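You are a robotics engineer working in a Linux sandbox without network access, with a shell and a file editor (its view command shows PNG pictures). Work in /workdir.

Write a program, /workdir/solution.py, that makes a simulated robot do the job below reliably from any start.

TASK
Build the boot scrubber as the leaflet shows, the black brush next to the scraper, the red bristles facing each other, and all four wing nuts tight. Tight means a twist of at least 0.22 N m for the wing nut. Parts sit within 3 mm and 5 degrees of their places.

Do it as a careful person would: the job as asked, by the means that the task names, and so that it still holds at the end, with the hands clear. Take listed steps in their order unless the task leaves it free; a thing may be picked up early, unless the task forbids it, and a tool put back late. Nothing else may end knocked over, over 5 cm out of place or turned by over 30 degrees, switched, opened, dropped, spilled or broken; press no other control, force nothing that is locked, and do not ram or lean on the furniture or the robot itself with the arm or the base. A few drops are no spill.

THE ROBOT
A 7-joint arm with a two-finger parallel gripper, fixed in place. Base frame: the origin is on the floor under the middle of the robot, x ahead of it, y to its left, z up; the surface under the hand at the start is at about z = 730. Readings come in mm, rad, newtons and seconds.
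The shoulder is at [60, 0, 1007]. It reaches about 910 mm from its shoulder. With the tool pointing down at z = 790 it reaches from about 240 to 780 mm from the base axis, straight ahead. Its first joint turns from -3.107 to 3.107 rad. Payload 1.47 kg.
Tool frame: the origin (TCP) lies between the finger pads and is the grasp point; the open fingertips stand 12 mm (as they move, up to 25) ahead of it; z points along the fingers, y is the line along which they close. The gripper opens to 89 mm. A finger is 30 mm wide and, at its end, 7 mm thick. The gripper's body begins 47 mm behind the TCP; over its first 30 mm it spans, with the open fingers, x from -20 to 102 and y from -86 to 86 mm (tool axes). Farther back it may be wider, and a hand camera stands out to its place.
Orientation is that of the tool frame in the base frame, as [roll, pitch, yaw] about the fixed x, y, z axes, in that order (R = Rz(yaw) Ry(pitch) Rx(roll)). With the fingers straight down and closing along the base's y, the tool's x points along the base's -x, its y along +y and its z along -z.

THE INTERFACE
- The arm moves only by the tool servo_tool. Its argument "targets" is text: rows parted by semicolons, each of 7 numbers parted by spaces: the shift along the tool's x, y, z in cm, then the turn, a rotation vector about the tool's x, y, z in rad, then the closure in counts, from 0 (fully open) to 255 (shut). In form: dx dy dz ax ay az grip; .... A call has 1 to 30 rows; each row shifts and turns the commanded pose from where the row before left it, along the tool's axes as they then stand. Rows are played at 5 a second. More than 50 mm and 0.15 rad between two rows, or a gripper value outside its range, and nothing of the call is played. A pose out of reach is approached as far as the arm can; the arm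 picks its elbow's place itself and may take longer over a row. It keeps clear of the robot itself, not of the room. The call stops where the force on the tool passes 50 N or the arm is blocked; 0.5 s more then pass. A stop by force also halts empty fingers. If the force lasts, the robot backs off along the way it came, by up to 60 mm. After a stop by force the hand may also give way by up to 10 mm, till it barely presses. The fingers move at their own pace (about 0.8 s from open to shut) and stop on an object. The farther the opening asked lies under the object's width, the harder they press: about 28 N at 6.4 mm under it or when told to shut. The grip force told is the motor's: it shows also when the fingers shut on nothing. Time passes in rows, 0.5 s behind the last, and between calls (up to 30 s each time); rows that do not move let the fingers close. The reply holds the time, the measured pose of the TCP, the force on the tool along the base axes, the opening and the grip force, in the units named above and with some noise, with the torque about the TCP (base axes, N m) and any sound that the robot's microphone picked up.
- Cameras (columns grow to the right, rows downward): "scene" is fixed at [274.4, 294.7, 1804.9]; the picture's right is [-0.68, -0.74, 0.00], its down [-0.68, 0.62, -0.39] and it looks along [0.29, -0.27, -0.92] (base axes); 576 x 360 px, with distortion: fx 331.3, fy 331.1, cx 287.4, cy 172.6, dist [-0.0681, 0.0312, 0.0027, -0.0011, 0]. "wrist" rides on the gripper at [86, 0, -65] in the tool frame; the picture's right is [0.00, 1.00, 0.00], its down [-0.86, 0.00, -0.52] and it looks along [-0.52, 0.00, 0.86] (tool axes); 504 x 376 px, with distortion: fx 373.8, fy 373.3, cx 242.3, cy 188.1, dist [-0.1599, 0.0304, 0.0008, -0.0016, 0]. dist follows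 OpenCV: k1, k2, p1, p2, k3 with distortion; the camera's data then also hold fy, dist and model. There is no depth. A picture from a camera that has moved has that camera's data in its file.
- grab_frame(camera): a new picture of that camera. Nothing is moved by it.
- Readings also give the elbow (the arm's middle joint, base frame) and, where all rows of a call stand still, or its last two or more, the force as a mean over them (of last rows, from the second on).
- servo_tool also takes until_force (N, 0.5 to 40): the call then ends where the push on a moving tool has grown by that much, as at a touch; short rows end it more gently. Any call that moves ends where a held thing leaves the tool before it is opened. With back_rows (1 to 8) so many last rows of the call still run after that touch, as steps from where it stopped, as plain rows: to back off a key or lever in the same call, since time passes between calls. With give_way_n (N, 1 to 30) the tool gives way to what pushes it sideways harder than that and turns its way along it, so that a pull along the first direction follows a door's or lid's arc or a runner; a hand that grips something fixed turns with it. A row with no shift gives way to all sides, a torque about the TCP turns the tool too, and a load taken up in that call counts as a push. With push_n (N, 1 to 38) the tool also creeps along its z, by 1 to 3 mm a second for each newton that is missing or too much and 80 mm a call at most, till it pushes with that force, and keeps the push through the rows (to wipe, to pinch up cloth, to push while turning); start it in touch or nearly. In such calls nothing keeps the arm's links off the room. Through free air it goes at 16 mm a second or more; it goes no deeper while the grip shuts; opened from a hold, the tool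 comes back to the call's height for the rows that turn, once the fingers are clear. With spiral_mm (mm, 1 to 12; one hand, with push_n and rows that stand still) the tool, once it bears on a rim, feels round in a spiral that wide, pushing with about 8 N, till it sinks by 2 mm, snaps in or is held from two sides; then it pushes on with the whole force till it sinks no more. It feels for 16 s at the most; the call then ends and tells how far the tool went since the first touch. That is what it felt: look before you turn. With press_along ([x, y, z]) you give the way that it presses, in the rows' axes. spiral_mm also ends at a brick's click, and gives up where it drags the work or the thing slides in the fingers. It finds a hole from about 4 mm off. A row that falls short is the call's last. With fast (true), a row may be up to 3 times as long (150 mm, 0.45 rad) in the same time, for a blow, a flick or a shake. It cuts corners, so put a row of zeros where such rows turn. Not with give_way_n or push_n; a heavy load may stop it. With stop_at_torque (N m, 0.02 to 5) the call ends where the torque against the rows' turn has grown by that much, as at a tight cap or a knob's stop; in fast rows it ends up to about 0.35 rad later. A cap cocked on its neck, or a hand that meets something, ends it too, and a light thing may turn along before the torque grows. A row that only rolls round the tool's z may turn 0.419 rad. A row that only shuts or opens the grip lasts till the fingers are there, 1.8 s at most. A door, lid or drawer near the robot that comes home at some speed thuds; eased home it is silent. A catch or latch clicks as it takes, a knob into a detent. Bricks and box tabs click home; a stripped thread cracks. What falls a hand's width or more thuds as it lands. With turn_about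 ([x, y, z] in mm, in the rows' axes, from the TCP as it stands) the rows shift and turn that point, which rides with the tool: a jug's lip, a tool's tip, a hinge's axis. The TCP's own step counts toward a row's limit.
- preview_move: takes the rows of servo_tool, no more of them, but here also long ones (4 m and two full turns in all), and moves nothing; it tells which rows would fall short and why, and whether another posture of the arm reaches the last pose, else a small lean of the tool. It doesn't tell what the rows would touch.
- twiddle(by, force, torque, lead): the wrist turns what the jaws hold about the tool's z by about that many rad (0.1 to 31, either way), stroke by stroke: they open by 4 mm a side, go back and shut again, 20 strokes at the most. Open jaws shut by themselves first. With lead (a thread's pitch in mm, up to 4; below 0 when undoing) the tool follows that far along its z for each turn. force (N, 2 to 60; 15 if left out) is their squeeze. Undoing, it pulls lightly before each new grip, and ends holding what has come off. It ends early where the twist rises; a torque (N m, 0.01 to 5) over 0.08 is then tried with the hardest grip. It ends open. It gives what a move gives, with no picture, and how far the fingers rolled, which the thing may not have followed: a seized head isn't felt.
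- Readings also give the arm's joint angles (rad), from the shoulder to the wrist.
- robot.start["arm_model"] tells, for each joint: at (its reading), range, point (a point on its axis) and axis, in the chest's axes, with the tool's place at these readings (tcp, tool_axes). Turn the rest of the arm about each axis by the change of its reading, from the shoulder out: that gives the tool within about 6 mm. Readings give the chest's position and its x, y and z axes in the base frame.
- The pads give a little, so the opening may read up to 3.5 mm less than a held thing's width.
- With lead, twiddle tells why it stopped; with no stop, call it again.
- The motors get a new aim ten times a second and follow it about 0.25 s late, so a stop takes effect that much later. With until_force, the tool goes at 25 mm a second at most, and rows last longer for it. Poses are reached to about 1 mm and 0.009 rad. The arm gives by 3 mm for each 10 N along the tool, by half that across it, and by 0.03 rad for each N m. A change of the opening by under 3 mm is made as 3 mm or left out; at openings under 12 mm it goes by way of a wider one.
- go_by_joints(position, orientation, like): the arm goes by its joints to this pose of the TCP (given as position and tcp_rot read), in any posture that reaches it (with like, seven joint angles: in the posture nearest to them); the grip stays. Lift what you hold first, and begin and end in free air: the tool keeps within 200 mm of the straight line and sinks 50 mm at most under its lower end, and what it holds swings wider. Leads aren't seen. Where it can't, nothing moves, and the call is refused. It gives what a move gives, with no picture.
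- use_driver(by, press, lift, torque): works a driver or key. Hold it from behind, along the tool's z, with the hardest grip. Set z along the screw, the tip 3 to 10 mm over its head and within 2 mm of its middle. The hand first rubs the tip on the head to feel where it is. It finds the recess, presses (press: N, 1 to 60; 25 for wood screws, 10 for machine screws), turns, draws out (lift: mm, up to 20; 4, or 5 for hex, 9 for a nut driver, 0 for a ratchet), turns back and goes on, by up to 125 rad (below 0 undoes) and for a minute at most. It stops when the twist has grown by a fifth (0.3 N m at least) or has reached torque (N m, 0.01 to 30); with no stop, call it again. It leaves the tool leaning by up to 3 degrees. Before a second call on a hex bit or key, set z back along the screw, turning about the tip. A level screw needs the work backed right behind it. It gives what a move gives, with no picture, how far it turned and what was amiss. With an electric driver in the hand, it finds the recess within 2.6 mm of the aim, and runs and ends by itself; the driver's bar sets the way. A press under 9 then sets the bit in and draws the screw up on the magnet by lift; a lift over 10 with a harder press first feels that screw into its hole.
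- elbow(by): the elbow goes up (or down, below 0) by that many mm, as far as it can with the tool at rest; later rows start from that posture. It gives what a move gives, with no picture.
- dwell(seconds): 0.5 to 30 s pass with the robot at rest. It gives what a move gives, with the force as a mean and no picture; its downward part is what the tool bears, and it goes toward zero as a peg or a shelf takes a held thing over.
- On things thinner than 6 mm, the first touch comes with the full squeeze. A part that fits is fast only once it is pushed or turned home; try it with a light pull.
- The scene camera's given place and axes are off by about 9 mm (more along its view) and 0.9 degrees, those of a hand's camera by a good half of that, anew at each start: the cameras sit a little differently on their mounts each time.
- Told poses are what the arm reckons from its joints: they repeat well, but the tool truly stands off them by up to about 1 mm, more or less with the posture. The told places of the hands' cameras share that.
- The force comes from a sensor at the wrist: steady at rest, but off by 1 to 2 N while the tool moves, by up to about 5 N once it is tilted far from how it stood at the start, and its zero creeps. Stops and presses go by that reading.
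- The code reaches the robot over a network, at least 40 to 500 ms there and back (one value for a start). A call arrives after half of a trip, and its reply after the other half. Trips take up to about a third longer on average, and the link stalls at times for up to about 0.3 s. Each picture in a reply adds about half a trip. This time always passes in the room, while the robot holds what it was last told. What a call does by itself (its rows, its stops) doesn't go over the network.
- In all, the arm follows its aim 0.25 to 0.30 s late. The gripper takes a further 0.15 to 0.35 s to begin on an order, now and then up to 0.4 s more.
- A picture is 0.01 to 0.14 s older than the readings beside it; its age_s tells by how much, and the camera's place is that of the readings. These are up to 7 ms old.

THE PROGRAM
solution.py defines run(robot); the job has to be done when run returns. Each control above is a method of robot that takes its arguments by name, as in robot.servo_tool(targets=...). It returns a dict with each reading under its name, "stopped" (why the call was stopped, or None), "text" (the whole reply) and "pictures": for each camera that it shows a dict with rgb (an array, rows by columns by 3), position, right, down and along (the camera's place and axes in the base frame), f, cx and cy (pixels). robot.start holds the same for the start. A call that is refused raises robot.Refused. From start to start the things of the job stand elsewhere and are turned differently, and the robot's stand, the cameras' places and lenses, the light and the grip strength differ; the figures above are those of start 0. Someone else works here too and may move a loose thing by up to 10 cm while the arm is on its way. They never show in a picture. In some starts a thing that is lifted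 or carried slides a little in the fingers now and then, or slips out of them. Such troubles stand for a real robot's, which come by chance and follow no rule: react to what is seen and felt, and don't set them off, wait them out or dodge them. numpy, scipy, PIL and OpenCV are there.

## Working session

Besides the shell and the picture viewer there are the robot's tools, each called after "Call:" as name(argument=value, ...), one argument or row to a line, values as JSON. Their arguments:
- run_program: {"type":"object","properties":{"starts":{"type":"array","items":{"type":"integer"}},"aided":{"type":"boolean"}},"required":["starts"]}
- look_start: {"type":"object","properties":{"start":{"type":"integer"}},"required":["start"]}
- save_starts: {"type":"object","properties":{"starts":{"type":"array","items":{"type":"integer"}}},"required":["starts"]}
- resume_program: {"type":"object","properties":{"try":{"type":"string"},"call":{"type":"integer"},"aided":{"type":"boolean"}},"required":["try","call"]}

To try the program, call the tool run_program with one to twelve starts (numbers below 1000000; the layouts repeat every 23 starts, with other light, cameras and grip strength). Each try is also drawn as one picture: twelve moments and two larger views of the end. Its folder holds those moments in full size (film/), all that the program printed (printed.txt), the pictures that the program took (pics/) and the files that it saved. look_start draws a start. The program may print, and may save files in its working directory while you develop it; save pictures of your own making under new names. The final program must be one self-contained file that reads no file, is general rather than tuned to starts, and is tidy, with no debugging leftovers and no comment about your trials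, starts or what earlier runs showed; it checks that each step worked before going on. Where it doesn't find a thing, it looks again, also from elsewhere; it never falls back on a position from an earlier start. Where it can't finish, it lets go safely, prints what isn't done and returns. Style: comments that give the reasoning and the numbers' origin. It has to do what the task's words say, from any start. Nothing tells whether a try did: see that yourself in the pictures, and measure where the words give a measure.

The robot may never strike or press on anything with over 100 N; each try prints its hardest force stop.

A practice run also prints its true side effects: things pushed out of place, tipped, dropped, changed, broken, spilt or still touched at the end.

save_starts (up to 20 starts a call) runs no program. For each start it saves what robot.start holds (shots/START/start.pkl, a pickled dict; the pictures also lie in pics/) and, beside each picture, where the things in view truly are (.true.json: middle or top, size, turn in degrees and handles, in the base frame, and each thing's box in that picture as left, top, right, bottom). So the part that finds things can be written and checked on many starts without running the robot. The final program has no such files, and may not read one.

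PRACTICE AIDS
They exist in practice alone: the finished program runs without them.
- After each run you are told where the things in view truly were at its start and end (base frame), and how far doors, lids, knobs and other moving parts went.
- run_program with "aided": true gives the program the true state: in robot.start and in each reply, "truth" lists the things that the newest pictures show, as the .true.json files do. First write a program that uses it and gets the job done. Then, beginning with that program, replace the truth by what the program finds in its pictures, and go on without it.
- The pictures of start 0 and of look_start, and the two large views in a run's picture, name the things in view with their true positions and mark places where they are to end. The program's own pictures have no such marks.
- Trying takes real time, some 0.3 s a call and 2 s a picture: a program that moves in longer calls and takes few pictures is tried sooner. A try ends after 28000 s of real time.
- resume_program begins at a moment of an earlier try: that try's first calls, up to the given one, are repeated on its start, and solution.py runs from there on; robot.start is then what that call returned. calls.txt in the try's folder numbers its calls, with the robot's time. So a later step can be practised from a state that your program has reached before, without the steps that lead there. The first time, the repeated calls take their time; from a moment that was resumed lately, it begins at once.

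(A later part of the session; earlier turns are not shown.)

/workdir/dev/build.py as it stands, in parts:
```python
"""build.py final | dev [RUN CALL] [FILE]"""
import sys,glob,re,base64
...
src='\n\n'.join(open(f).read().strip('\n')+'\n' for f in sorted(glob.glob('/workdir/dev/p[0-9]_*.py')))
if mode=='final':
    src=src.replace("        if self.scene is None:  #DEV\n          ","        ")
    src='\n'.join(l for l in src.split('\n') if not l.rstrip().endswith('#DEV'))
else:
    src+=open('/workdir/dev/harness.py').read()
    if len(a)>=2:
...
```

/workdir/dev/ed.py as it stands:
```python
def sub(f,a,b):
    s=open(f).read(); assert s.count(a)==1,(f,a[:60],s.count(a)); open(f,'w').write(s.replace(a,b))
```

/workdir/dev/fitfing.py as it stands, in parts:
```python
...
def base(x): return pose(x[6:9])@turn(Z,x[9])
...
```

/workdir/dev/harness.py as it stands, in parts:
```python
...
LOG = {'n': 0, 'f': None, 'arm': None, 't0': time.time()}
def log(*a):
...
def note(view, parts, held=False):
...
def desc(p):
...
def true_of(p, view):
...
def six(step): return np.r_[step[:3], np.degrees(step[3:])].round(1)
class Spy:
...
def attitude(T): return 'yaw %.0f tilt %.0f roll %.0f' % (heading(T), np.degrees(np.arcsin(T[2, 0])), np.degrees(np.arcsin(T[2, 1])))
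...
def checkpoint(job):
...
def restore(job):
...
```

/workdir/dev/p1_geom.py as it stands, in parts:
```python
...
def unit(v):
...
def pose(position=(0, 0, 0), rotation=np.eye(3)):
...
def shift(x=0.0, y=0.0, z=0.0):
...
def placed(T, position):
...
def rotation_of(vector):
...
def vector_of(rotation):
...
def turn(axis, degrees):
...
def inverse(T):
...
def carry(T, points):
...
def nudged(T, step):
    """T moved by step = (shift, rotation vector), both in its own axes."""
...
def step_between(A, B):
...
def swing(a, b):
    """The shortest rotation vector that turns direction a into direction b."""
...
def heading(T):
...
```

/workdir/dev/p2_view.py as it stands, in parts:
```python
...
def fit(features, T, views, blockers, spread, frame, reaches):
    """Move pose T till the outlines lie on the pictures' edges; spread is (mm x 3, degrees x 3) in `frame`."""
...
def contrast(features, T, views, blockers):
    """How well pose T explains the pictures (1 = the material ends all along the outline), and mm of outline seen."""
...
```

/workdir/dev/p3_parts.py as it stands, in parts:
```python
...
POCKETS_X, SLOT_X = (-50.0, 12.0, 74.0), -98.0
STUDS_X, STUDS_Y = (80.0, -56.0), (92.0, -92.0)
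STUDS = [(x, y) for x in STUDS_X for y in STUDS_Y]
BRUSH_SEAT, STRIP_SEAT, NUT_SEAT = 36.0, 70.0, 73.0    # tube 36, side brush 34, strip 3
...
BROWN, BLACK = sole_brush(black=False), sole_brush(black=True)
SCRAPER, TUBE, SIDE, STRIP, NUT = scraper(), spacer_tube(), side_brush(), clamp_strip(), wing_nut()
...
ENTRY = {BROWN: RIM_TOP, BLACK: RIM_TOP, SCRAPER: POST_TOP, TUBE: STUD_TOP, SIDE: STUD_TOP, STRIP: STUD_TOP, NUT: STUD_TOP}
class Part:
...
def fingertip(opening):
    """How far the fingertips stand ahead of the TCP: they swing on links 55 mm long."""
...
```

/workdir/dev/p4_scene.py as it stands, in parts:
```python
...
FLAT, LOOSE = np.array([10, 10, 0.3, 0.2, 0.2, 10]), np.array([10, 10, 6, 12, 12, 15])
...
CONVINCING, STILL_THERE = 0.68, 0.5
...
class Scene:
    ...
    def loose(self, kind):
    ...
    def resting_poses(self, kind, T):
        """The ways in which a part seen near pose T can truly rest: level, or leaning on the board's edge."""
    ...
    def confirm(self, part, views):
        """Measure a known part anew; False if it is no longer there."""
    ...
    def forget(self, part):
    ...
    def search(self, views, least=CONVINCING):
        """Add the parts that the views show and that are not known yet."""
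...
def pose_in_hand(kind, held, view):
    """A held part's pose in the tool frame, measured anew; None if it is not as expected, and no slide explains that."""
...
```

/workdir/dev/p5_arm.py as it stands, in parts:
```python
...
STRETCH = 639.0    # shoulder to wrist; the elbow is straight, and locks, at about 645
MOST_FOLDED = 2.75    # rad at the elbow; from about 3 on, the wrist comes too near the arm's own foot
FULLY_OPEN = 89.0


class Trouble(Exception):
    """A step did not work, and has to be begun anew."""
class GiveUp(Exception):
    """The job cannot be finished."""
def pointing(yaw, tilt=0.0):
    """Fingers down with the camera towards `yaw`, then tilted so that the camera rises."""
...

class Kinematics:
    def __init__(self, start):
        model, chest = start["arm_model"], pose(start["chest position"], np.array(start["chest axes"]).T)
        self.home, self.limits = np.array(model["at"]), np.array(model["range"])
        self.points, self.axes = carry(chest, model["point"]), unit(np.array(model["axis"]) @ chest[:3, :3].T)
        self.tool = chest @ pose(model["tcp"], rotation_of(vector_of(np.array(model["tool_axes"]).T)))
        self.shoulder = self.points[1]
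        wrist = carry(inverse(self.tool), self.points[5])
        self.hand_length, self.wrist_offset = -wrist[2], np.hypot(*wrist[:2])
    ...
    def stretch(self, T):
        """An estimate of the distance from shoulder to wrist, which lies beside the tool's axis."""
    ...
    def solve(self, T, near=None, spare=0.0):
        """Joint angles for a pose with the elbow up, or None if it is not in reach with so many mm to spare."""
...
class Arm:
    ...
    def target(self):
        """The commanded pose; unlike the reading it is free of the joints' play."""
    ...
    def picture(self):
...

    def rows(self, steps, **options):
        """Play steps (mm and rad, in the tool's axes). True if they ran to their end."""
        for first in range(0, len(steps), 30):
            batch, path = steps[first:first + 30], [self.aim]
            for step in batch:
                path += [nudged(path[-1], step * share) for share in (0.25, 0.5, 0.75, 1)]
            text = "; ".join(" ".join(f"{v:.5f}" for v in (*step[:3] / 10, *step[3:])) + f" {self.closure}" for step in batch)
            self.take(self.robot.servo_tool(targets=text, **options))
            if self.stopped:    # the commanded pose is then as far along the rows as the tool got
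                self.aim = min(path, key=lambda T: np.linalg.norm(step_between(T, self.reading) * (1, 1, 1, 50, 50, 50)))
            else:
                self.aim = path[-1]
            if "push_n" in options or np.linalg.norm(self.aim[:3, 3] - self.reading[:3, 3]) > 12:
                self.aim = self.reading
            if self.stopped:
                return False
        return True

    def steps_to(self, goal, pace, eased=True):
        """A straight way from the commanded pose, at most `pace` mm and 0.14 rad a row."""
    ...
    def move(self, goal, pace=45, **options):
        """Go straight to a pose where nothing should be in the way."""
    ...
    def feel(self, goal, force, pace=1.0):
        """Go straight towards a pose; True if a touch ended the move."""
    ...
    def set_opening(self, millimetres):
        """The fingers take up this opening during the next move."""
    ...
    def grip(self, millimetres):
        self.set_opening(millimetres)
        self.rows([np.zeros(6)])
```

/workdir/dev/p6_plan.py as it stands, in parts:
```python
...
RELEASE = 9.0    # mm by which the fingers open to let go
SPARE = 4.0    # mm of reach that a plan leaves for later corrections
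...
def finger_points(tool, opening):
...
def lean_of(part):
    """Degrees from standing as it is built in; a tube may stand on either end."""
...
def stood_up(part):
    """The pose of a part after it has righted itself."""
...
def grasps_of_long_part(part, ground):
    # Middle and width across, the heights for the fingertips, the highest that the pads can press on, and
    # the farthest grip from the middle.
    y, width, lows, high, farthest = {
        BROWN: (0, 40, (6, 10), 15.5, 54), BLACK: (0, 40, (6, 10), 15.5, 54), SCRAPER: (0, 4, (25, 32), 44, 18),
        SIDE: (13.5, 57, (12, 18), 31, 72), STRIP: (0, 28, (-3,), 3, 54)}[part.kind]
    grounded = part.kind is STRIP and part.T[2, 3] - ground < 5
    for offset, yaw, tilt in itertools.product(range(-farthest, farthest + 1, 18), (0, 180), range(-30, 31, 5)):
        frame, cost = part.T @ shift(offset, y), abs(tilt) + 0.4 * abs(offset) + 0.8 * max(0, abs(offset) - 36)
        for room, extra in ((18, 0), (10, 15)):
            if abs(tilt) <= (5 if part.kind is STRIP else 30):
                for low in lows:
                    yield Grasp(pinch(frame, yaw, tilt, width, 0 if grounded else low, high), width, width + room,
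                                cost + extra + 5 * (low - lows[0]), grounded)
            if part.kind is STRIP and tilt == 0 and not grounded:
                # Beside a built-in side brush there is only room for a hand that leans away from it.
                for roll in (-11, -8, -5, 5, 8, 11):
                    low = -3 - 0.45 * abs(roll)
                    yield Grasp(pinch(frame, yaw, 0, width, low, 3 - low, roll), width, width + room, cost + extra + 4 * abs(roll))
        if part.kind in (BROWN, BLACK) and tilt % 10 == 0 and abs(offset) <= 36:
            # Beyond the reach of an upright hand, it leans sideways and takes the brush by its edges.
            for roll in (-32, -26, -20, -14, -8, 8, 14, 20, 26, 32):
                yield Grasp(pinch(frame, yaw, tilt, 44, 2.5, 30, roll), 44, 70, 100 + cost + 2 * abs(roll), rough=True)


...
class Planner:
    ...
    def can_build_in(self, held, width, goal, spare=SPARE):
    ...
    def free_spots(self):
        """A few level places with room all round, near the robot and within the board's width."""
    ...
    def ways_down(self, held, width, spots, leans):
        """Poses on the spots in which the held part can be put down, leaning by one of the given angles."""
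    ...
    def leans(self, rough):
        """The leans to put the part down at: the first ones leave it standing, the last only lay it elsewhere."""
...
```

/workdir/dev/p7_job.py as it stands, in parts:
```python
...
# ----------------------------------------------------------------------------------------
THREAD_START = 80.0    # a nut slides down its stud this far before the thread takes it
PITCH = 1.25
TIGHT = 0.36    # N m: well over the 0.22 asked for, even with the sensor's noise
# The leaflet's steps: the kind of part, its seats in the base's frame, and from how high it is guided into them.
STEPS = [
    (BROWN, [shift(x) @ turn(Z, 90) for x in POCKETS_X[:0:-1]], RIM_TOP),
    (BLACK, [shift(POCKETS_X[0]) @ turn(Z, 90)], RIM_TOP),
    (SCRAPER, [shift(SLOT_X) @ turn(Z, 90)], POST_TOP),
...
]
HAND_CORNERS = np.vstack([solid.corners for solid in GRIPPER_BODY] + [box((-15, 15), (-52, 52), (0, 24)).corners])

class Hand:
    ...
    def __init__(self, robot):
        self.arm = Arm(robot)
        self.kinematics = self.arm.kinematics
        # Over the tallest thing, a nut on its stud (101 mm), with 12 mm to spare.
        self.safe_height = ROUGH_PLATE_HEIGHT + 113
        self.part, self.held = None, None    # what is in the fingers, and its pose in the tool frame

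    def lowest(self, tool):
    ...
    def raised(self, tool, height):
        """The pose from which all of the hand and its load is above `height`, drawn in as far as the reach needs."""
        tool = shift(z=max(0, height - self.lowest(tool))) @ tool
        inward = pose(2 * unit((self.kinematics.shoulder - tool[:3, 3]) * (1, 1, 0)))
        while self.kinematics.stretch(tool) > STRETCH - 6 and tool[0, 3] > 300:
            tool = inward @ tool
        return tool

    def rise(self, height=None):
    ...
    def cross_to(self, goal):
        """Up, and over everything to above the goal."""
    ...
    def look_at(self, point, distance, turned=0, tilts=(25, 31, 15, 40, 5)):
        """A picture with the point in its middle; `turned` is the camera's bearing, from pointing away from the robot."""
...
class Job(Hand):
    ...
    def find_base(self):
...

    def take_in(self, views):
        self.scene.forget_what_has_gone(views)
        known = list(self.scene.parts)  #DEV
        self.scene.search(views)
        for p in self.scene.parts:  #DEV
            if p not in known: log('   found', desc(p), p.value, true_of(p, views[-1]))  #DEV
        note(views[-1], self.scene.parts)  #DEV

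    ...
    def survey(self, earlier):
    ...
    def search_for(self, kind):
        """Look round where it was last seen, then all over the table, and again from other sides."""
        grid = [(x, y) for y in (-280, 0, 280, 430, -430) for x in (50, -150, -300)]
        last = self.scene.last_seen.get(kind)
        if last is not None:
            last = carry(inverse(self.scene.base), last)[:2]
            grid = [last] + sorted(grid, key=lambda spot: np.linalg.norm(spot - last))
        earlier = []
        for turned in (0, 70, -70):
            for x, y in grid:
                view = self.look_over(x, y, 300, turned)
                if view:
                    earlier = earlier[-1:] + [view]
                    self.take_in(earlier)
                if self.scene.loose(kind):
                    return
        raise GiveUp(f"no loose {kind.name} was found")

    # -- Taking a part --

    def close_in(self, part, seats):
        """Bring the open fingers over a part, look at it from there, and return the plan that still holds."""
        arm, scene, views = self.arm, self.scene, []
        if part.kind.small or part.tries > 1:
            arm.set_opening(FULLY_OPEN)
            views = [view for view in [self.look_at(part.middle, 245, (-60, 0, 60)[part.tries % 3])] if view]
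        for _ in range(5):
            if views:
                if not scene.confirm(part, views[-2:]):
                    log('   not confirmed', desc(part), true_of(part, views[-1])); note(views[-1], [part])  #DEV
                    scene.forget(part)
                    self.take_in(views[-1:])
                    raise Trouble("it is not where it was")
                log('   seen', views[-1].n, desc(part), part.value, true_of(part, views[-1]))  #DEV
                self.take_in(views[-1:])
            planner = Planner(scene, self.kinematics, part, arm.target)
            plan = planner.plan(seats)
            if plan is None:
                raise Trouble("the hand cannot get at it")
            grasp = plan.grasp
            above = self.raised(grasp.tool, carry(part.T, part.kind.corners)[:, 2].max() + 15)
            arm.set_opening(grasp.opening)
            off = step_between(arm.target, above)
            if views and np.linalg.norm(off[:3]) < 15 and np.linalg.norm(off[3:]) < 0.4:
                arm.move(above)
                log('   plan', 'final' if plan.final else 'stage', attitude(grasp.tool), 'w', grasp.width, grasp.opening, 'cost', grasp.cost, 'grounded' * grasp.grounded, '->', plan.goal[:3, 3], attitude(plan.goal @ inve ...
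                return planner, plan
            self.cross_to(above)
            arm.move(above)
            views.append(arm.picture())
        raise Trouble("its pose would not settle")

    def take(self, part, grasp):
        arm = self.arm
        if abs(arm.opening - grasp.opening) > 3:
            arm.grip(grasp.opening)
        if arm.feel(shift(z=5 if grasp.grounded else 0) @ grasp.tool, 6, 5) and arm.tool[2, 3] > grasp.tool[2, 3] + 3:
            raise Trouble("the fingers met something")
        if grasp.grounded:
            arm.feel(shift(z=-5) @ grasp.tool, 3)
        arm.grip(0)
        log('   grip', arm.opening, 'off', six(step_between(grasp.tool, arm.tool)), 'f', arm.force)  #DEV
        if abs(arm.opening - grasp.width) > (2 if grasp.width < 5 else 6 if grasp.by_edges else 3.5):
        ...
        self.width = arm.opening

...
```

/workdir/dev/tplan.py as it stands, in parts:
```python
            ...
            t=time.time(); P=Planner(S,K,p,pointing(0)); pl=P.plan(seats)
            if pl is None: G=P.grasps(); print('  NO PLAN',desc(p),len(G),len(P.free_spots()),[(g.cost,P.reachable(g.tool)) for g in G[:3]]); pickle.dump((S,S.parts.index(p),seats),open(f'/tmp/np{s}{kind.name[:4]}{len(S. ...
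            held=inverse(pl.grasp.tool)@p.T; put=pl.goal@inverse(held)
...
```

```bash
cd /workdir/dev; python3 - <<'E'
from ed import sub
sub('p6_plan.py','BROWN: (0, 40, (6, 10), 15.5, 54), BLACK: (0, 40, (6, 10), 15.5, 54)','BROWN: (0, 40, (6, 11.5), 20, 54), BLACK: (0, 40, (6, 11.5), 20, 54)')
sub('p5_arm.py','''    def rows(self, steps, **options):
        """Play steps (mm and rad, in the tool's axes). True if they ran to their end."""
        for first in range(0, len(steps), 30):
            batch, path = steps[first:first + 30], [self.aim]
            for step in batch:
                path += [nudged(path[-1], step * share) for share in (0.25, 0.5, 0.75, 1)]
            text = "; ".join(" ".join(f"{v:.5f}" for v in (*step[:3] / 10, *step[3:])) + f" {self.closure}" for step in batch)
            self.take(self.robot.servo_tool(targets=text, **options))
''','''    def rows(self, steps, **options):
        """Play steps: shifts and turns (mm and rad, in the tool's axes), or openings. True if they ran to their end."""
        for first in range(0, len(steps), 30):
            path, rows = [self.aim], []
            for step in steps[first:first + 30]:
                if np.isscalar(step):
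                    self.set_opening(step)
                    step = STILL
                path += [nudged(path[-1], step * share) for share in (0.25, 0.5, 0.75, 1)]
                rows.append(" ".join(f"{value:.5f}" for value in (*step[:3] / 10, *step[3:])) + f" {self.closure}")
            self.take(self.robot.servo_tool(targets="; ".join(rows), **options))
''')
sub('p5_arm.py','''        self.set_opening(millimetres)
        self.rows([np.zeros(6)])
''','''        self.rows([millimetres])
''')
sub('p5_arm.py','''FULLY_OPEN = 89.0
''','''FULLY_OPEN = 89.0
STILL = np.zeros(6)
''')
sub('p5_arm.py','''class Kinematics:''','''def rolling(angle):
    """Steps that roll the hand about its axis; a row may roll by 0.419 rad."""
    count = int(abs(angle) / 0.41) + 1
    return [np.r_[0, 0, 0, 0, 0, angle / count]] * count


class Kinematics:''')
s=open('p7_job.py').read()
head=s[:s.index('    # -- Taking a part --')]
head=head.replace('''THREAD_START = 80.0    # a nut slides down its stud this far before the thread takes it
PITCH = 1.25
TIGHT = 0.36    # N m: well over the 0.22 asked for, even with the sensor's noise
''','''THREAD_START = 80.0    # a nut slides down its stud this far before the thread takes it
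PITCH = 1.25    # M8
TIGHT = 0.34    # N m: well over the 0.22 asked for, whatever the sensor's noise of about 0.02
# A nut is turned like a key: the fingers stand 13 mm apart round its wings, clear of the 8 mm stud, so the
# wings have 0.35 rad of play each way. Opened to 47 mm the fingers pass round the wings' 39.
KEY_SLOT, KEY_PLAY, KEY_FREE = 13.0, 0.35, 47.0
''')
a=head.index("# The leaflet's steps"); b=head.index('HAND_CORNERS =')
head=head[:a]+'''# The leaflet's steps: the kind of part, and its seats in the base's frame.
STEPS = [
    (BROWN, [shift(x) @ turn(Z, 90) for x in POCKETS_X[:0:-1]]),
    (BLACK, [shift(POCKETS_X[0]) @ turn(Z, 90)]),
    (SCRAPER, [shift(SLOT_X) @ turn(Z, 90)]),
    (TUBE, [shift(x, y) for x, y in STUDS]),
    (SIDE, [shift(12, y, BRUSH_SEAT) @ turn(Z, 180 if y > 0 else 0) for y in STUDS_Y]),
    (STRIP, [shift(12, y, STRIP_SEAT) for y in STUDS_Y]),
    (NUT, [shift(x, y, THREAD_START) for x, y in STUDS]),
]
# The height of each long part in its middle, where it is pressed home.
TOPS = {BROWN: 38.0, BLACK: 38.0, SCRAPER: 44.0, SIDE: 34.0, STRIP: 3.0}
'''+head[b:]
head=head.replace('> STRETCH - 6 and','> STRETCH - 9 and').replace('''    def take_in(self, views):''','''    def take_in(self, views, least=CONVINCING):''').replace('self.scene.search(views)\n','self.scene.search(views, least)\n')
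head=head.replace('for turned in (0, 70, -70):','for turned, least in ((0, CONVINCING), (70, 0.6), (-70, STILL_THERE)):').replace('self.take_in(earlier)\n','self.take_in(earlier, least)\n')
head=head.replace('''        self.part, self.held = None, None    # what is in the fingers, and its pose in the tool frame
''','''        # What is in the fingers, its pose in the tool frame, its width there, and the pose it was taken from.
        self.part = self.held = self.width = self.origin = None
''')
open('p7_job.py','w').write(head+'''    # -- Taking a part --

    def close_in(self, part, seats):
        """Bring the open fingers over a part, look at it from there, and return the plan that still holds."""
        arm, scene, views = self.arm, self.scene, []
        if part.kind.small or part.tries > 1:
            arm.set_opening(FULLY_OPEN)
            views = [view for view in [self.look_at(part.middle, 245, (-60, 0, 60)[part.tries % 3])] if view]
        for _ in range(5):
            if views:
                if not scene.confirm(part, views[-2:]):
                    log('   not confirmed', views[-1].n, desc(part), part.value, true_of(part, views[-1])); note(views[-1], [part])  #DEV
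                    scene.forget(part)
                    self.take_in(views[-1:])
                    raise Trouble("it is not where it was")
                log('   seen', views[-1].n, desc(part), part.value, true_of(part, views[-1]))  #DEV
                self.take_in(views[-1:])
            planner = Planner(scene, self.kinematics, part, arm.target)
            plan = planner.plan(seats)
            if plan is None:
                raise Trouble("the hand cannot get at it")
            grasp = plan.grasp
            above = self.raised(grasp.tool, carry(part.T, part.kind.corners)[:, 2].max() + 15)
            arm.set_opening(grasp.opening)
            off = step_between(arm.target, above)
            if views and np.linalg.norm(off[:3]) < 15 and np.linalg.norm(off[3:]) < 0.4:
                if np.linalg.norm(off * (1, 1, 0, 30, 30, 30)) > 3:
                    arm.move(above)
                log('   plan', 'final' if plan.final else 'stage', attitude(grasp.tool), 'w', grasp.width, grasp.opening, 'cost', grasp.cost, 'grounded' * grasp.grounded, 'rough' * grasp.rough, '->', plan.goal[:3, 3], attitude(plan.goal @ inverse(part.T) @ grasp.tool))  #DEV
                return planner, plan
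            self.cross_to(above)
            arm.move(above)
            views.append(arm.picture())
        raise Trouble("its pose would not settle")

    def take(self, part, grasp):
        arm = self.arm
        if abs(arm.opening - grasp.opening) > 3:
            arm.grip(grasp.opening)
        if arm.feel(shift(z=5 if grasp.grounded else 0) @ grasp.tool, 6, 5) and arm.tool[2, 3] > grasp.tool[2, 3] + 3:
            raise Trouble("the fingers met something")
        if grasp.grounded:
            arm.feel(shift(z=-5) @ grasp.tool, 3)
        arm.grip(0)
        log('   grip', arm.opening, 'off', six(step_between(grasp.tool, arm.tool))[:3], 'f', arm.force)  #DEV
        if arm.opening < 1.5 or abs(arm.opening - grasp.width) > (20 if grasp.rough else 2 if grasp.width < 5 else 3.5):
            raise Trouble(f"the fingers closed to {arm.opening:.0f} mm")
        # Closing centres the part between the pads; in the other two directions it stays where it was.
        held = inverse(grasp.tool) @ part.T
        held[:3, 3] -= step_between(grasp.tool, arm.tool)[:3] * (1, 0, 1)
        if not part.kind.small:    # pads that lean on a long part roll it about half way square to themselves
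            middle = pose(carry(held, part.kind.middle))
            held = middle @ pose(rotation=rotation_of(swing(held[:3, 1], Y * np.sign(held[1, 1])) / 2)) @ inverse(middle) @ held
        self.part, self.held, self.width, self.origin = part, held, arm.opening, part.T

    def measure_in_hand(self):
        """Follow a slide of the held part; False if the picture leaves its pose in doubt."""
        if self.arm.opening < self.width - min(8, self.width / 2):
            raise Trouble("it slipped in the fingers")
        view = self.arm.picture()
        held = pose_in_hand(self.part.kind, self.held, view)
        log_hand(self, view, held)  #DEV
        if held is not None:
            self.held = held
        return held is not None

    def let_go(self):
        self.part.T = self.arm.tool @ self.held
        self.arm.grip(self.arm.opening + RELEASE)
        self.part = None

    # -- Putting it down, or building it in --

    def put_down(self, goal):
        arm, part = self.arm, self.part
        self.cross_to(goal @ inverse(self.held))
        self.measure_in_hand()
        tool = goal @ inverse(self.held)
        arm.move(shift(z=22) @ tool)
        if not arm.feel(shift(z=4) @ tool, 4, 4):
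            arm.feel(shift(z=-8) @ tool, 3)
        log('   put down dz', arm.tool[2, 3] - tool[2, 3], arm.stopped is not None)  #DEV
        self.let_go()
        self.rise()
        if part.kind.small and lean_of(part) < 35:
            part.T = (self.scene.resting_poses(part.kind, stood_up(part)) + [part.T])[0]

    def enter(self, seated, way):
        """Lower the part from over its seat till it is guided. `seated` is the tool's pose at the end, `way` mm under that."""
        arm, kind = self.arm, self.part.kind
        over, inside = shift(z=way + 3) @ seated, shift(z=way - 4.5) @ seated
        if arm.feel(over, 5, 5):
            log('   early touch at', arm.tool[2, 3] - seated[2, 3] - way)  #DEV
            return False
        if not arm.feel(inside, 3) or arm.tool[2, 3] < inside[2, 3] + 1.5:
            return True
        log('   touch at', arm.tool[2, 3] - seated[2, 3] - way, 'f', arm.force, 't', arm.torque * 100)  #DEV
        if kind in (SIDE, STRIP):
            return False    # pressed on one stud, it would pivot in the fingers
        down = arm.tool[:3, :3].T @ -Z
        arm.rows([STILL] * 2, push_n=8, spiral_mm=4, press_along=down.round(4).tolist())
        log('   spiral to', (arm.tool - seated)[:3, 3], 'way', way, arm.stopped)  #DEV
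        return arm.tool[2, 3] < inside[2, 3] + 2

    def build_in(self, planner, goal):
        """Lower the held part into a seat, and return its pose there."""
        arm, kind = self.arm, self.part.kind
        way = self.scene.base[2, 3] + ENTRY[kind] - carry(goal, kind.corners)[:, 2].min()
        for dx, dy in ((0, 0), (0, 0), (1.3, 0), (-1.3, 0), (0, 1.3), (0, -1.3)):
            self.cross_to(shift(z=way) @ goal @ inverse(self.held))
            if not self.measure_in_hand() and dx or not planner.can_build_in(self.held, self.width, goal, spare=0):
                break
            seated = shift(dx, dy) @ goal @ inverse(self.held)
            arm.move(shift(z=way + 15) @ seated)
            if self.enter(seated, way):
                drop = planner.drop(seated, self.width)
                if arm.tool[2, 3] > seated[2, 3] + drop + 2:
                    arm.feel(shift(z=seated[2, 3] + drop + 1 - arm.target[2, 3]) @ arm.target, 14, 4)
                log('   lowered', (arm.tool - seated)[:3, 3], 'drop', drop, 'f', arm.force, 'stopped' * bool(arm.stopped))  #DEV
                return goal
        raise Trouble("it would not go in")

    def press_on(self, point):
        """Press with shut fingers on a point from above; by how much higher the touch came (None without one)."""
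        arm = self.arm
        self.rise(point[2] + 14)
        tool = arm.target
        tip = np.r_[carry(tool, fingertip(0) * Z)[:2], finger_points(tool, 0)[:, 2].min()]
        tool = self.raised(pose(point - tip) @ tool, 0)
        arm.rows([0] + arm.steps_to(shift(z=12) @ tool, 30))
        return arm.tool[2, 3] - tool[2, 3] if arm.feel(shift(z=-8) @ tool, 10, 2.5) else None

    def is_seated(self, part, goal):
        """Whether a part that was let go sits in its place: a long one is pressed home and felt, a tube is looked at."""
        kind = part.kind
        if kind is TUBE:
            self.rise()
            for turned in (0, 70, -70):
                view = self.look_at(carry(goal, kind.middle), 230, turned) if turned else self.arm.picture()
                blockers = view and self.scene.blockers(kind, goal, [view], part)
                T = view and fit(kind.features, goal, [view], blockers, FLAT / (8, 8, 1, 1, 1, 8), pose(goal[:3, 3]), (2, 0.6))
                log('   seated?', view and (view.n, contrast(kind.features, T, [view], blockers), (T - goal)[:3, 3]))  #DEV
                if view and contrast(kind.features, T, [view], blockers)[0] > 0.4 and np.linalg.norm((T - goal)[:3, 3]) < 3:
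                    return True
            return False
        # A part on two studs may hang askew; pressing on either end frees it.
        for along in (0, 40, -40, 0) if kind in (SIDE, STRIP) else (0,):
            excess = self.press_on(carry(goal, (along, 0, TOPS[kind])))
            log('   pressed', along, excess, 'f', self.arm.force)  #DEV
            if excess is None or excess < -2:
                return False
            if along == 0 and excess < 2:
                return True
        return False

    # -- Turning the nuts --

    def key_pose(self, tool, nut):
        """The tool's pose nearest to `tool` that holds a nut's wings, as upright over the stud as the reach allows."""
        wings = nut.T[:3, 3] + 16.5 * Z
        away = unit((wings - self.kinematics.shoulder) * (1, 1, 0))
        for lean in np.radians(np.arange(0, 12, 0.5)):
            rotation = rotation_of(swing(tool[:3, 2], unit(away * np.tan(lean) - Z))) @ tool[:3, :3]
            key = pose(wings, rotation) @ shift(z=4 - fingertip(KEY_SLOT))
            if self.kinematics.stretch(key) < STRETCH - SPARE:
                break
        return key

    def tighten(self, idle_torque):
        """Turn on in small steps till the twist, measured at rest, is enough. False if the wrist's travel ends first."""
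        arm, twist = self.arm, 0.0
        while arm.joints[6] < 2.8:
            step = 0.1 if twist < 0.05 else np.clip((TIGHT + 0.04 - twist) / 4, 0.02, 0.07)
            if not arm.rows(rolling(step) + [STILL] * 2):
                raise Trouble(f"turning was stopped ({arm.stopped})")
            twist = (idle_torque - arm.torque) @ arm.tool[:3, 2]
            log('     twist', arm.joints[6], twist, 'w', arm.opening, arm.squeeze)  #DEV
            if twist >= TIGHT:
                return True
        return False

    def turn_nut(self, nut):
        """With the open fingers round a nut, turn it down and tight in half turns."""
        arm, idle_torque, turned = self.arm, self.arm.torque, 0.0
        seat = self.scene.base[2, 3] + NUT_SEAT
        # The thread is 5.6 turns long. Each stroke ends at 1.6 rad of the last joint, which leaves 1.2 to tighten with.
        for _ in range(18):
            back = rolling(-np.pi - KEY_PLAY * (turned > 0)) if arm.joints[6] > 1.0 else []
            arm.rows([KEY_FREE] * bool(back) + arm.steps_to(self.key_pose(arm.target, nut), 5, eased=False) + back + [KEY_SLOT])
            start = arm.joints[6]
            free = arm.rows(rolling(1.6 - start), stop_at_torque=0.1)
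            log('     stroke', start, arm.joints[6], 'turned', turned, 'f', arm.force, 'tz', arm.torque[2] * 100, 'w', arm.opening, 'stopped' * (not free))  #DEV
            tight = not free and self.tighten(idle_torque)
            advance = max(0.0, arm.joints[6] - start - KEY_PLAY)
            turned += advance
            nut.T = nut.T @ shift(z=max(seat - nut.T[2, 3], -PITCH * advance / (2 * np.pi))) @ turn(Z, -np.degrees(advance))
            if tight:
                log('   tight after', turned, 'z', nut.T[2, 3] - seat)  #DEV
                overtighten(self, idle_torque)  #DEV
                arm.rows(rolling(-KEY_PLAY) + [KEY_FREE])
                nut.T = placed(turn(Z, heading(arm.tool)), nut.T[:3, 3])
                return True
        arm.grip(KEY_FREE)
        return False

    def try_nut_again(self, nut):
        """Its neighbour on the strip may have drawn the stack down since it was tightened."""
        arm = self.arm
        keys = [self.key_pose(pointing(heading(nut.T) + half), nut) for half in (0, 180)]
        key = min(keys, key=lambda T: abs(self.kinematics.solve(T)[6] + 0.6))
        arm.set_opening(KEY_FREE)
        self.cross_to(key)
        if arm.feel(key, 6, 5) and arm.tool[2, 3] > key[2, 3] + 3:
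            raise Trouble("the fingers met something")
        return self.turn_nut(nut)

    # -- The steps in their order --

    def attempt(self, kind, seats):
        """One go at bringing a part nearer to being built in."""
        arm, scene = self.arm, self.scene
        if not scene.loose(kind):
            self.search_for(kind)
        # What stands goes first, and what is near the robot before what lies behind it.
        part = min(scene.loose(kind), key=lambda p: (p.tries, lean_of(p) > 35, np.linalg.norm(p.middle[:2])))
        log('fetch', desc(part), 'call', LOG['call'])  #DEV
        part.tries += 1
        planner, plan = self.close_in(part, seats)
        self.take(part, plan.grasp)
        if not plan.final:
            self.put_down(plan.goal)
            part.tries = 0
            return
        goal = self.build_in(planner, plan.goal)
        self.let_go()
        if kind is NUT:
            part.T = goal
            part.built_in = self.turn_nut(part)
        elif self.is_seated(part, goal):
            part.T, part.built_in = goal, True
        if not part.built_in:
            raise Trouble("it does not sit in its place")

    def empty(self, kind, seats):
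        filled = [part.middle for part in self.scene.parts if part.kind is kind and part.built_in]
        seats = [self.scene.base @ seat for seat in seats]
        return [seat for seat in seats if all(np.linalg.norm((carry(seat, kind.middle) - middle)[:2]) > 20 for middle in filled)]

    def lay_aside(self):
        """Put the held part down on a free spot, or else back. The scraper only stands where it came from."""
        part = self.part
        self.rise()
        part.T = self.arm.tool @ self.held
        planner = Planner(self.scene, self.kinematics, part, self.arm.target)
        spots = [] if part.kind is SCRAPER else planner.free_spots()
        goals = (goal for leans in planner.leans(False) for goal in planner.ways_down(self.held, self.width, spots, leans))
        self.put_down(next(goals, self.origin))

    def recover(self):
        """Free the hand after a step has gone wrong."""
        arm = self.arm
        for _ in range(3):
            try:
                if self.part is not None:
                    arm.grip(0)
                    if arm.opening > 1.5:
                        return self.lay_aside()
                    self.part.T = arm.tool @ self.held
                    self.scene.forget(self.part)
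                    self.part = None
                if arm.closure == 255:
                    arm.grip(arm.opening + RELEASE)
                return self.rise()
            except Trouble as trouble:
                log('TROUBLE in recover', trouble)  #DEV
                arm.rows(arm.steps_to(shift(z=15) @ arm.target, 10))
        if self.part is not None:
            arm.feel(shift(z=-200) @ arm.target, 4, 4)
            self.let_go()

    def persist(self, is_done, action, tries, failure):
        """Repeat an action, clearing up after each mishap, till its aim is reached."""
        for _ in range(tries):
            if is_done():
                return
            if self.scene: checkpoint(self)  #DEV
            try:
                action()
            except Trouble as trouble:
                log('TROUBLE', trouble)  #DEV
                self.recover()
        if not is_done():
            raise GiveUp(failure)

    def build(self):
        self.persist(lambda: self.scene, lambda: self.survey(self.find_base()), 3, "the base was not found")
        for kind, seats in STEPS:
            self.persist(lambda: not self.empty(kind, seats), lambda: self.attempt(kind, self.empty(kind, seats)),
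                         7 * len(seats) + 5, f"a {kind.name} could not be built in")
        nuts = [part for part in self.scene.parts if part.kind is NUT]
        self.persist(lambda: not nuts, lambda: self.try_nut_again(nuts[-1]) and nuts.pop(), 8, "a wing nut is not tight")


def run(robot):
    robot = Spy(robot)  #DEV
    job = Job(robot)
    restore(job)  #DEV
    try:
        job.build()
        print("The boot scrubber is built, and its four wing nuts are tight.")
    except (GiveUp, robot.Refused) as reason:
        built = [part.kind for part in job.scene.parts if part.built_in] if job.scene else []
        left = [f"{kind.count - built.count(kind)} x {kind.name}" for kind, _ in STEPS if built.count(kind) < kind.count]
        print(f"Not finished: {reason}. Not built in: {', '.join(left) or 'nothing'}.")
    finally:  #DEV
        log('end', time.time() - LOG['t0'])  #DEV
    job.recover()
    job.arm.rows(job.arm.steps_to(job.raised(job.arm.target, job.safe_height + 60), 45))
''')
sub('build.py','''    src=src.replace("        if self.scene is None:  #DEV\\n          ","        ")
''','')
open('harness.py','a').write('''def log_hand(job, view, held):
    H = job.held if held is None else held; p = Part(job.part.kind, view.tool @ H); note(view, [p], True)
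    d = six(np.r_[(H - job.held)[:3, 3], vector_of(H[:3, :3] @ job.held[:3, :3].T)])
    log('   in hand', view.n, 'DOUBT' * (held is None), d[[0, 2, 4]], np.array(view.rating).round(2).tolist(), 'w', job.arm.opening, desc(p), true_of(p, view))
OVER = False
def overtighten(job, idle):
    global OVER
    if not OVER or sum(p.kind is NUT and p.built_in for p in job.scene.parts) != 3: return
    OVER = False; arm = job.arm
    for _ in range(12):
        if arm.joints[6] > 2.9: break
        arm.rows(rolling(0.05) + [STILL] * 2); log('     over', arm.joints[6], (idle - arm.torque) @ arm.tool[:3, 2], 'w', arm.opening, arm.squeeze)
''')
E
sed -i 's/P.grasps()/P.grasps(False)/' tplan.py; python3 tplan.py 8 15 2>&1 | cut -c1-175
```

```text
start 8
   brown sole brush [ 633.9 -158.1  760.8] yaw 90 tilt 0 xz -0 | yaw -90 tilt 10 roll -0 c 10  -> True [747. 142. 749.] yaw 90 tilt 10 roll 0 drop 4.0 1.0s
   brown sole brush [ 706.2 -158.3  760.8] yaw 90 tilt 0 xz 0 | yaw -90 tilt -0 roll -0 c 0  -> True [685. 142. 749.] yaw 90 tilt 0 roll 0 drop 4.0 0.9s
   black sole brush [ 830.7 -182.7  755.2] yaw 87 tilt 15 xz -1 | yaw 84 tilt -10 roll 17 c 174  -> False [ 389. -119.  731.] yaw -18 tilt -8 roll 32 drop 0.0 0.8s
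   black sole brush [ 388.6 -118.7  749.8] yaw -13 tilt 0 xz -0 | yaw -13 tilt -10 roll 0 c 24  -> True [623. 142. 749.] yaw 90 tilt -10 roll 0 drop 4.0 1.1s
   scraper [ 573.3 -158.9  765.3] yaw 90 tilt 0 xz -0 | yaw -90 tilt 0 roll -0 c 0  -> True [575. 142. 749.] yaw 90 tilt -0 roll 0 drop 0.0 0.5s
   spacer tube [493.8 300.8 759.7] yaw 1 tilt 0 xz -0 | yaw 0 tilt 10 roll 0 c 10  -> True [753. 234. 749.] yaw 14 tilt 10 roll 0 drop 2.8 0.6s
   spacer tube [573.6 472.2 759.8] yaw 1 tilt 0 xz -0 | yaw -45 tilt -0 roll 0 c 0  -> True [753.  50. 749.] yaw -1 tilt -0 roll 0 drop 1.4 0.4s
   spacer tube [465.9 232.9 740.7] yaw 92 tilt 90 xz 5 | yaw -178 tilt -20 roll 0 c 2  -> False [448. 161. 767.] yaw 82 tilt 70 roll 0 drop 0.0 0.3s
   spacer tube [448.  161.4 748.8] yaw -13 tilt 180 xz 0 | yaw -0 tilt -0 roll -0 c 0  -> True [617. 234. 785.] yaw 28 tilt -0 roll 0 drop 2.7 0.5s
   spacer tube [467.7 500.6 740.7] yaw 100 tilt 90 xz -6 | yaw 10 tilt -15 roll 0 c 7  -> False [448. 341. 731.] yaw -10 tilt 75 roll 0 drop 0.5 0.3s
   spacer tube [447.6 341.4 748.8] yaw 74 tilt 0 xz -0 | yaw -0 tilt -0 roll 0 c 0  -> True [617.  50. 749.] yaw 1 tilt -0 roll 0 drop 1.4 0.5s
   side brush [659.1 398.5 758.9] yaw 169 tilt 0 xz -0 | yaw -11 tilt 5 roll 0 c 5  -> True [685. 234. 785.] yaw 0 tilt 5 roll 0 drop 0.0 0.6s
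   side brush [697.3 487.4 758.9] yaw 180 tilt 0 xz -0 | yaw -0 tilt 30 roll 0 c 37  -> False [368. 354. 731.] yaw 20 tilt 30 roll 0 drop 0.0 0.5s
   side brush [372.6 341.2 747.8] yaw -160 tilt 0 xz 0 | yaw -160 tilt 0 roll 0 c 0  -> True [685.  50. 785.] yaw 0 tilt 0 roll 0 drop 0.0 1.0s
   clamp strip [698.2 -30.2 752.3] yaw 0 tilt 0 xz 0 | yaw 0 tilt 0 roll -8 c 32  -> True [685. 234. 819.] yaw -180 tilt -0 roll -8 drop 5.8 0.5s
  NO PLAN clamp strip [698.1 313.7 752.1] yaw 0 tilt 0 xz 0 v 0.86 0 5 []
   wing nut [472.7   2.6 739.6] yaw 120 tilt 86 xz -2 | yaw -160 tilt 0 roll 0 c 50 G -> False [458.   3. 739.] yaw 0 tilt -0 roll 0 drop 0.0 0.8s
   wing nut [448.3   1.4 739.4] yaw -80 tilt 86 xz -2 | yaw -170 tilt 0 roll 0 c 30  -> False [447.  -1. 733.] yaw 70 tilt 71 roll -0 drop 0.0 0.6s
   wing nut [448.3   1.4 741.1] yaw 158 tilt 0 xz -0 | yaw -22 tilt 9 roll 0 c 18  -> True [753. 234. 830.] yaw 15 tilt 9 roll 0 drop 0.0 0.4s
   wing nut [ 475.6 -212.4  739. ] yaw -15 tilt 88 xz -19 | yaw 1 tilt 0 roll 0 c 128  -> False [ 439. -150.  739.] yaw -19 tilt 0 roll -0 drop 0.0 0.4s
   wing nut [ 433.7 -158.6  739.1] yaw -35 tilt 88 xz -19 | yaw -125 tilt 0 roll 0 c 30 G -> False [ 447. -101.  733.] yaw 53 tilt 73 roll -1 drop 0.0 0.4s
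   wing nut [448.5 -98.6 741.1] yaw 127 tilt 0 xz 0 | yaw -53 tilt -0 roll 0 c 0  -> True [753.  50. 830.] yaw 0 tilt -0 roll 0 drop 0.0 0.3s
   wing nut [544.  -48.3 749.3] yaw -20 tilt 90 xz -15 | yaw -110 tilt 0 roll 0 c 30 G -> False [447. -36. 733.] yaw -70 tilt 75 roll -0 drop 0.0 0.3s
   wing nut [448.4 -38.6 741.1] yaw 5 tilt 0 xz -0 | yaw 5 tilt -0 roll 0 c 0  -> True [617. 234. 830.] yaw 30 tilt -0 roll 0 drop 0.0 0.3s
   wing nut [ 484.3 -165.   741. ] yaw -80 tilt 155 xz -0 | yaw 180 tilt 0 roll 0 c 50  -> False [ 441. -126.  740.] yaw 40 tilt 60 roll 0 drop 0.3 0.4s
   wing nut [ 448.6 -118.6  738.6] yaw 135 tilt 96 xz -9 | yaw 45 tilt 0 roll 0 c 34 G -> False [447. -74. 734.] yaw -74 tilt 71 roll 1 drop 0.0 0.5s
   wing nut [448.5 -78.6 741.1] yaw 5 tilt 0 xz 0 | yaw 5 tilt 0 roll 0 c 0  -> True [617.  50. 830.] yaw 0 tilt 0 roll 0 drop 0.0 0.3s
start 15
   brown sole brush [ 633.2 -357.9  760.4] yaw 90 tilt 0 xz -0 | yaw 90 tilt 10 roll -0 c 10  -> True [747. -58. 748.] yaw -90 tilt 10 roll 0 drop 4.0 0.8s
   brown sole brush [ 705.6 -357.6  760.4] yaw 90 tilt 0 xz 0 | yaw -90 tilt 25 roll -0 c 39  -> True [685. -58. 748.] yaw -90 tilt 25 roll 0 drop 4.0 0.5s
   black sole brush [ 800.4 -342.   760.4] yaw -2 tilt 0 xz 0 | yaw -2 tilt 20 roll -0 c 34  -> True [623. -58. 748.] yaw -90 tilt 20 roll 0 drop 4.0 0.5s
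   scraper [ 572.5 -358.1  764.5] yaw 90 tilt 0 xz -0 | yaw 90 tilt -0 roll 0 c 0  -> True [575. -58. 748.] yaw -90 tilt -0 roll 0 drop 0.0 0.5s
   spacer tube [508.3  41.2 759.6] yaw -17 tilt 0 xz 0 | yaw 30 tilt -0 roll 0 c 0  -> True [753.  34. 748.] yaw 2 tilt -0 roll 0 drop 1.4 0.5s
   spacer tube [503.3  94.2 759.6] yaw 2 tilt 0 xz -0 | yaw -0 tilt 10 roll -0 c 10  -> True [ 753. -150.  748.] yaw -17 tilt 10 roll 0 drop 2.5 1.2s
   spacer tube [515.4 330.4 759.3] yaw -12 tilt 0 xz -0 | yaw 0 tilt -0 roll -0 c 0  -> True [617.  34. 748.] yaw -3 tilt 0 roll 0 drop 1.4 0.4s
   spacer tube [576.3 313.3 759.2] yaw -3 tilt 0 xz -0 | yaw 0 tilt -0 roll -0 c 0  -> True [ 617. -150.  748.] yaw -12 tilt 0 roll 0 drop 2.7 0.4s
   side brush [697.5 196.4 758.5] yaw 180 tilt 0 xz -0 | yaw -0 tilt 0 roll 0 c 0  -> True [685.  34. 784.] yaw 0 tilt -0 roll 0 drop 0.0 0.7s
  none side brush
   clamp strip [697.6 113.9 752.3] yaw -0 tilt 0 xz -0 | yaw -0 tilt -0 roll 8 c 32  -> True [685.  34. 818.] yaw 0 tilt -0 roll 8 drop 5.8 0.4s
   clamp strip [ 697.3 -230.4  753.1] yaw 0 tilt 0 xz -0 | yaw 0 tilt -0 roll 0 c 0  -> True [ 685. -150.  818.] yaw 0 tilt -0 roll 0 drop 0.0 0.4s
   wing nut [ 429.4 -266.9  738.9] yaw 24 tilt 86 xz 1 | yaw -66 tilt 0 roll 0 c 30  -> False [ 446. -140.  732.] yaw 34 tilt 71 roll 0 drop 0.0 0.3s
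   wing nut [ 447.7 -138.1  740.7] yaw 125 tilt 0 xz -0 | yaw -55 tilt 0 roll 0 c 0  -> True [753.  34. 829.] yaw 0 tilt 0 roll 0 drop 0.0 0.3s
   wing nut [ 469.  -195.7  739.6] yaw -57 tilt 88 xz 2 | yaw -147 tilt 0 roll 0 c 30  -> False [ 446. -140.  732.] yaw 53 tilt 73 roll 0 drop 0.0 0.3s
   wing nut [ 447.7 -138.1  740.7] yaw 145 tilt 0 xz -0 | yaw -35 tilt 3 roll 0 c 6  -> True [ 753. -150.  829.] yaw -15 tilt 3 roll 0 drop 0.0 0.3s
   wing nut [ 503.4 -281.8  749. ] yaw 69 tilt 90 xz 1 | yaw -21 tilt 0 roll 0 c 30  -> False [ 447. -195.  732.] yaw -81 tilt 75 roll 0 drop 0.0 0.3s
   wing nut [ 447.7 -198.1  740.7] yaw 10 tilt 0 xz 0 | yaw 10 tilt 0 roll 0 c 0  -> True [617.  34. 829.] yaw 0 tilt 0 roll 0 drop 0.0 0.3s
   wing nut [ 480.9 -403.6  738.8] yaw -3 tilt 85 xz 21 | yaw -5 tilt 0 roll 0 c 113  -> False [ 455. -271.  738.] yaw -45 tilt 0 roll -0 drop 0.0 0.4s
   wing nut [ 447.8 -278.1  739.1] yaw -43 tilt 85 xz 21 | yaw -133 tilt 0 roll 0 c 30 G -> False [ 447. -196.  732.] yaw -69 tilt 70 roll 2 drop 0.0 0.4s
   wing nut [ 447.7 -198.1  740.7] yaw 37 tilt 0 xz -0 | yaw 37 tilt -0 roll 0 c 0  -> True [ 617. -150.  829.] yaw -15 tilt -0 roll 0 drop 0.0 0.4s
```

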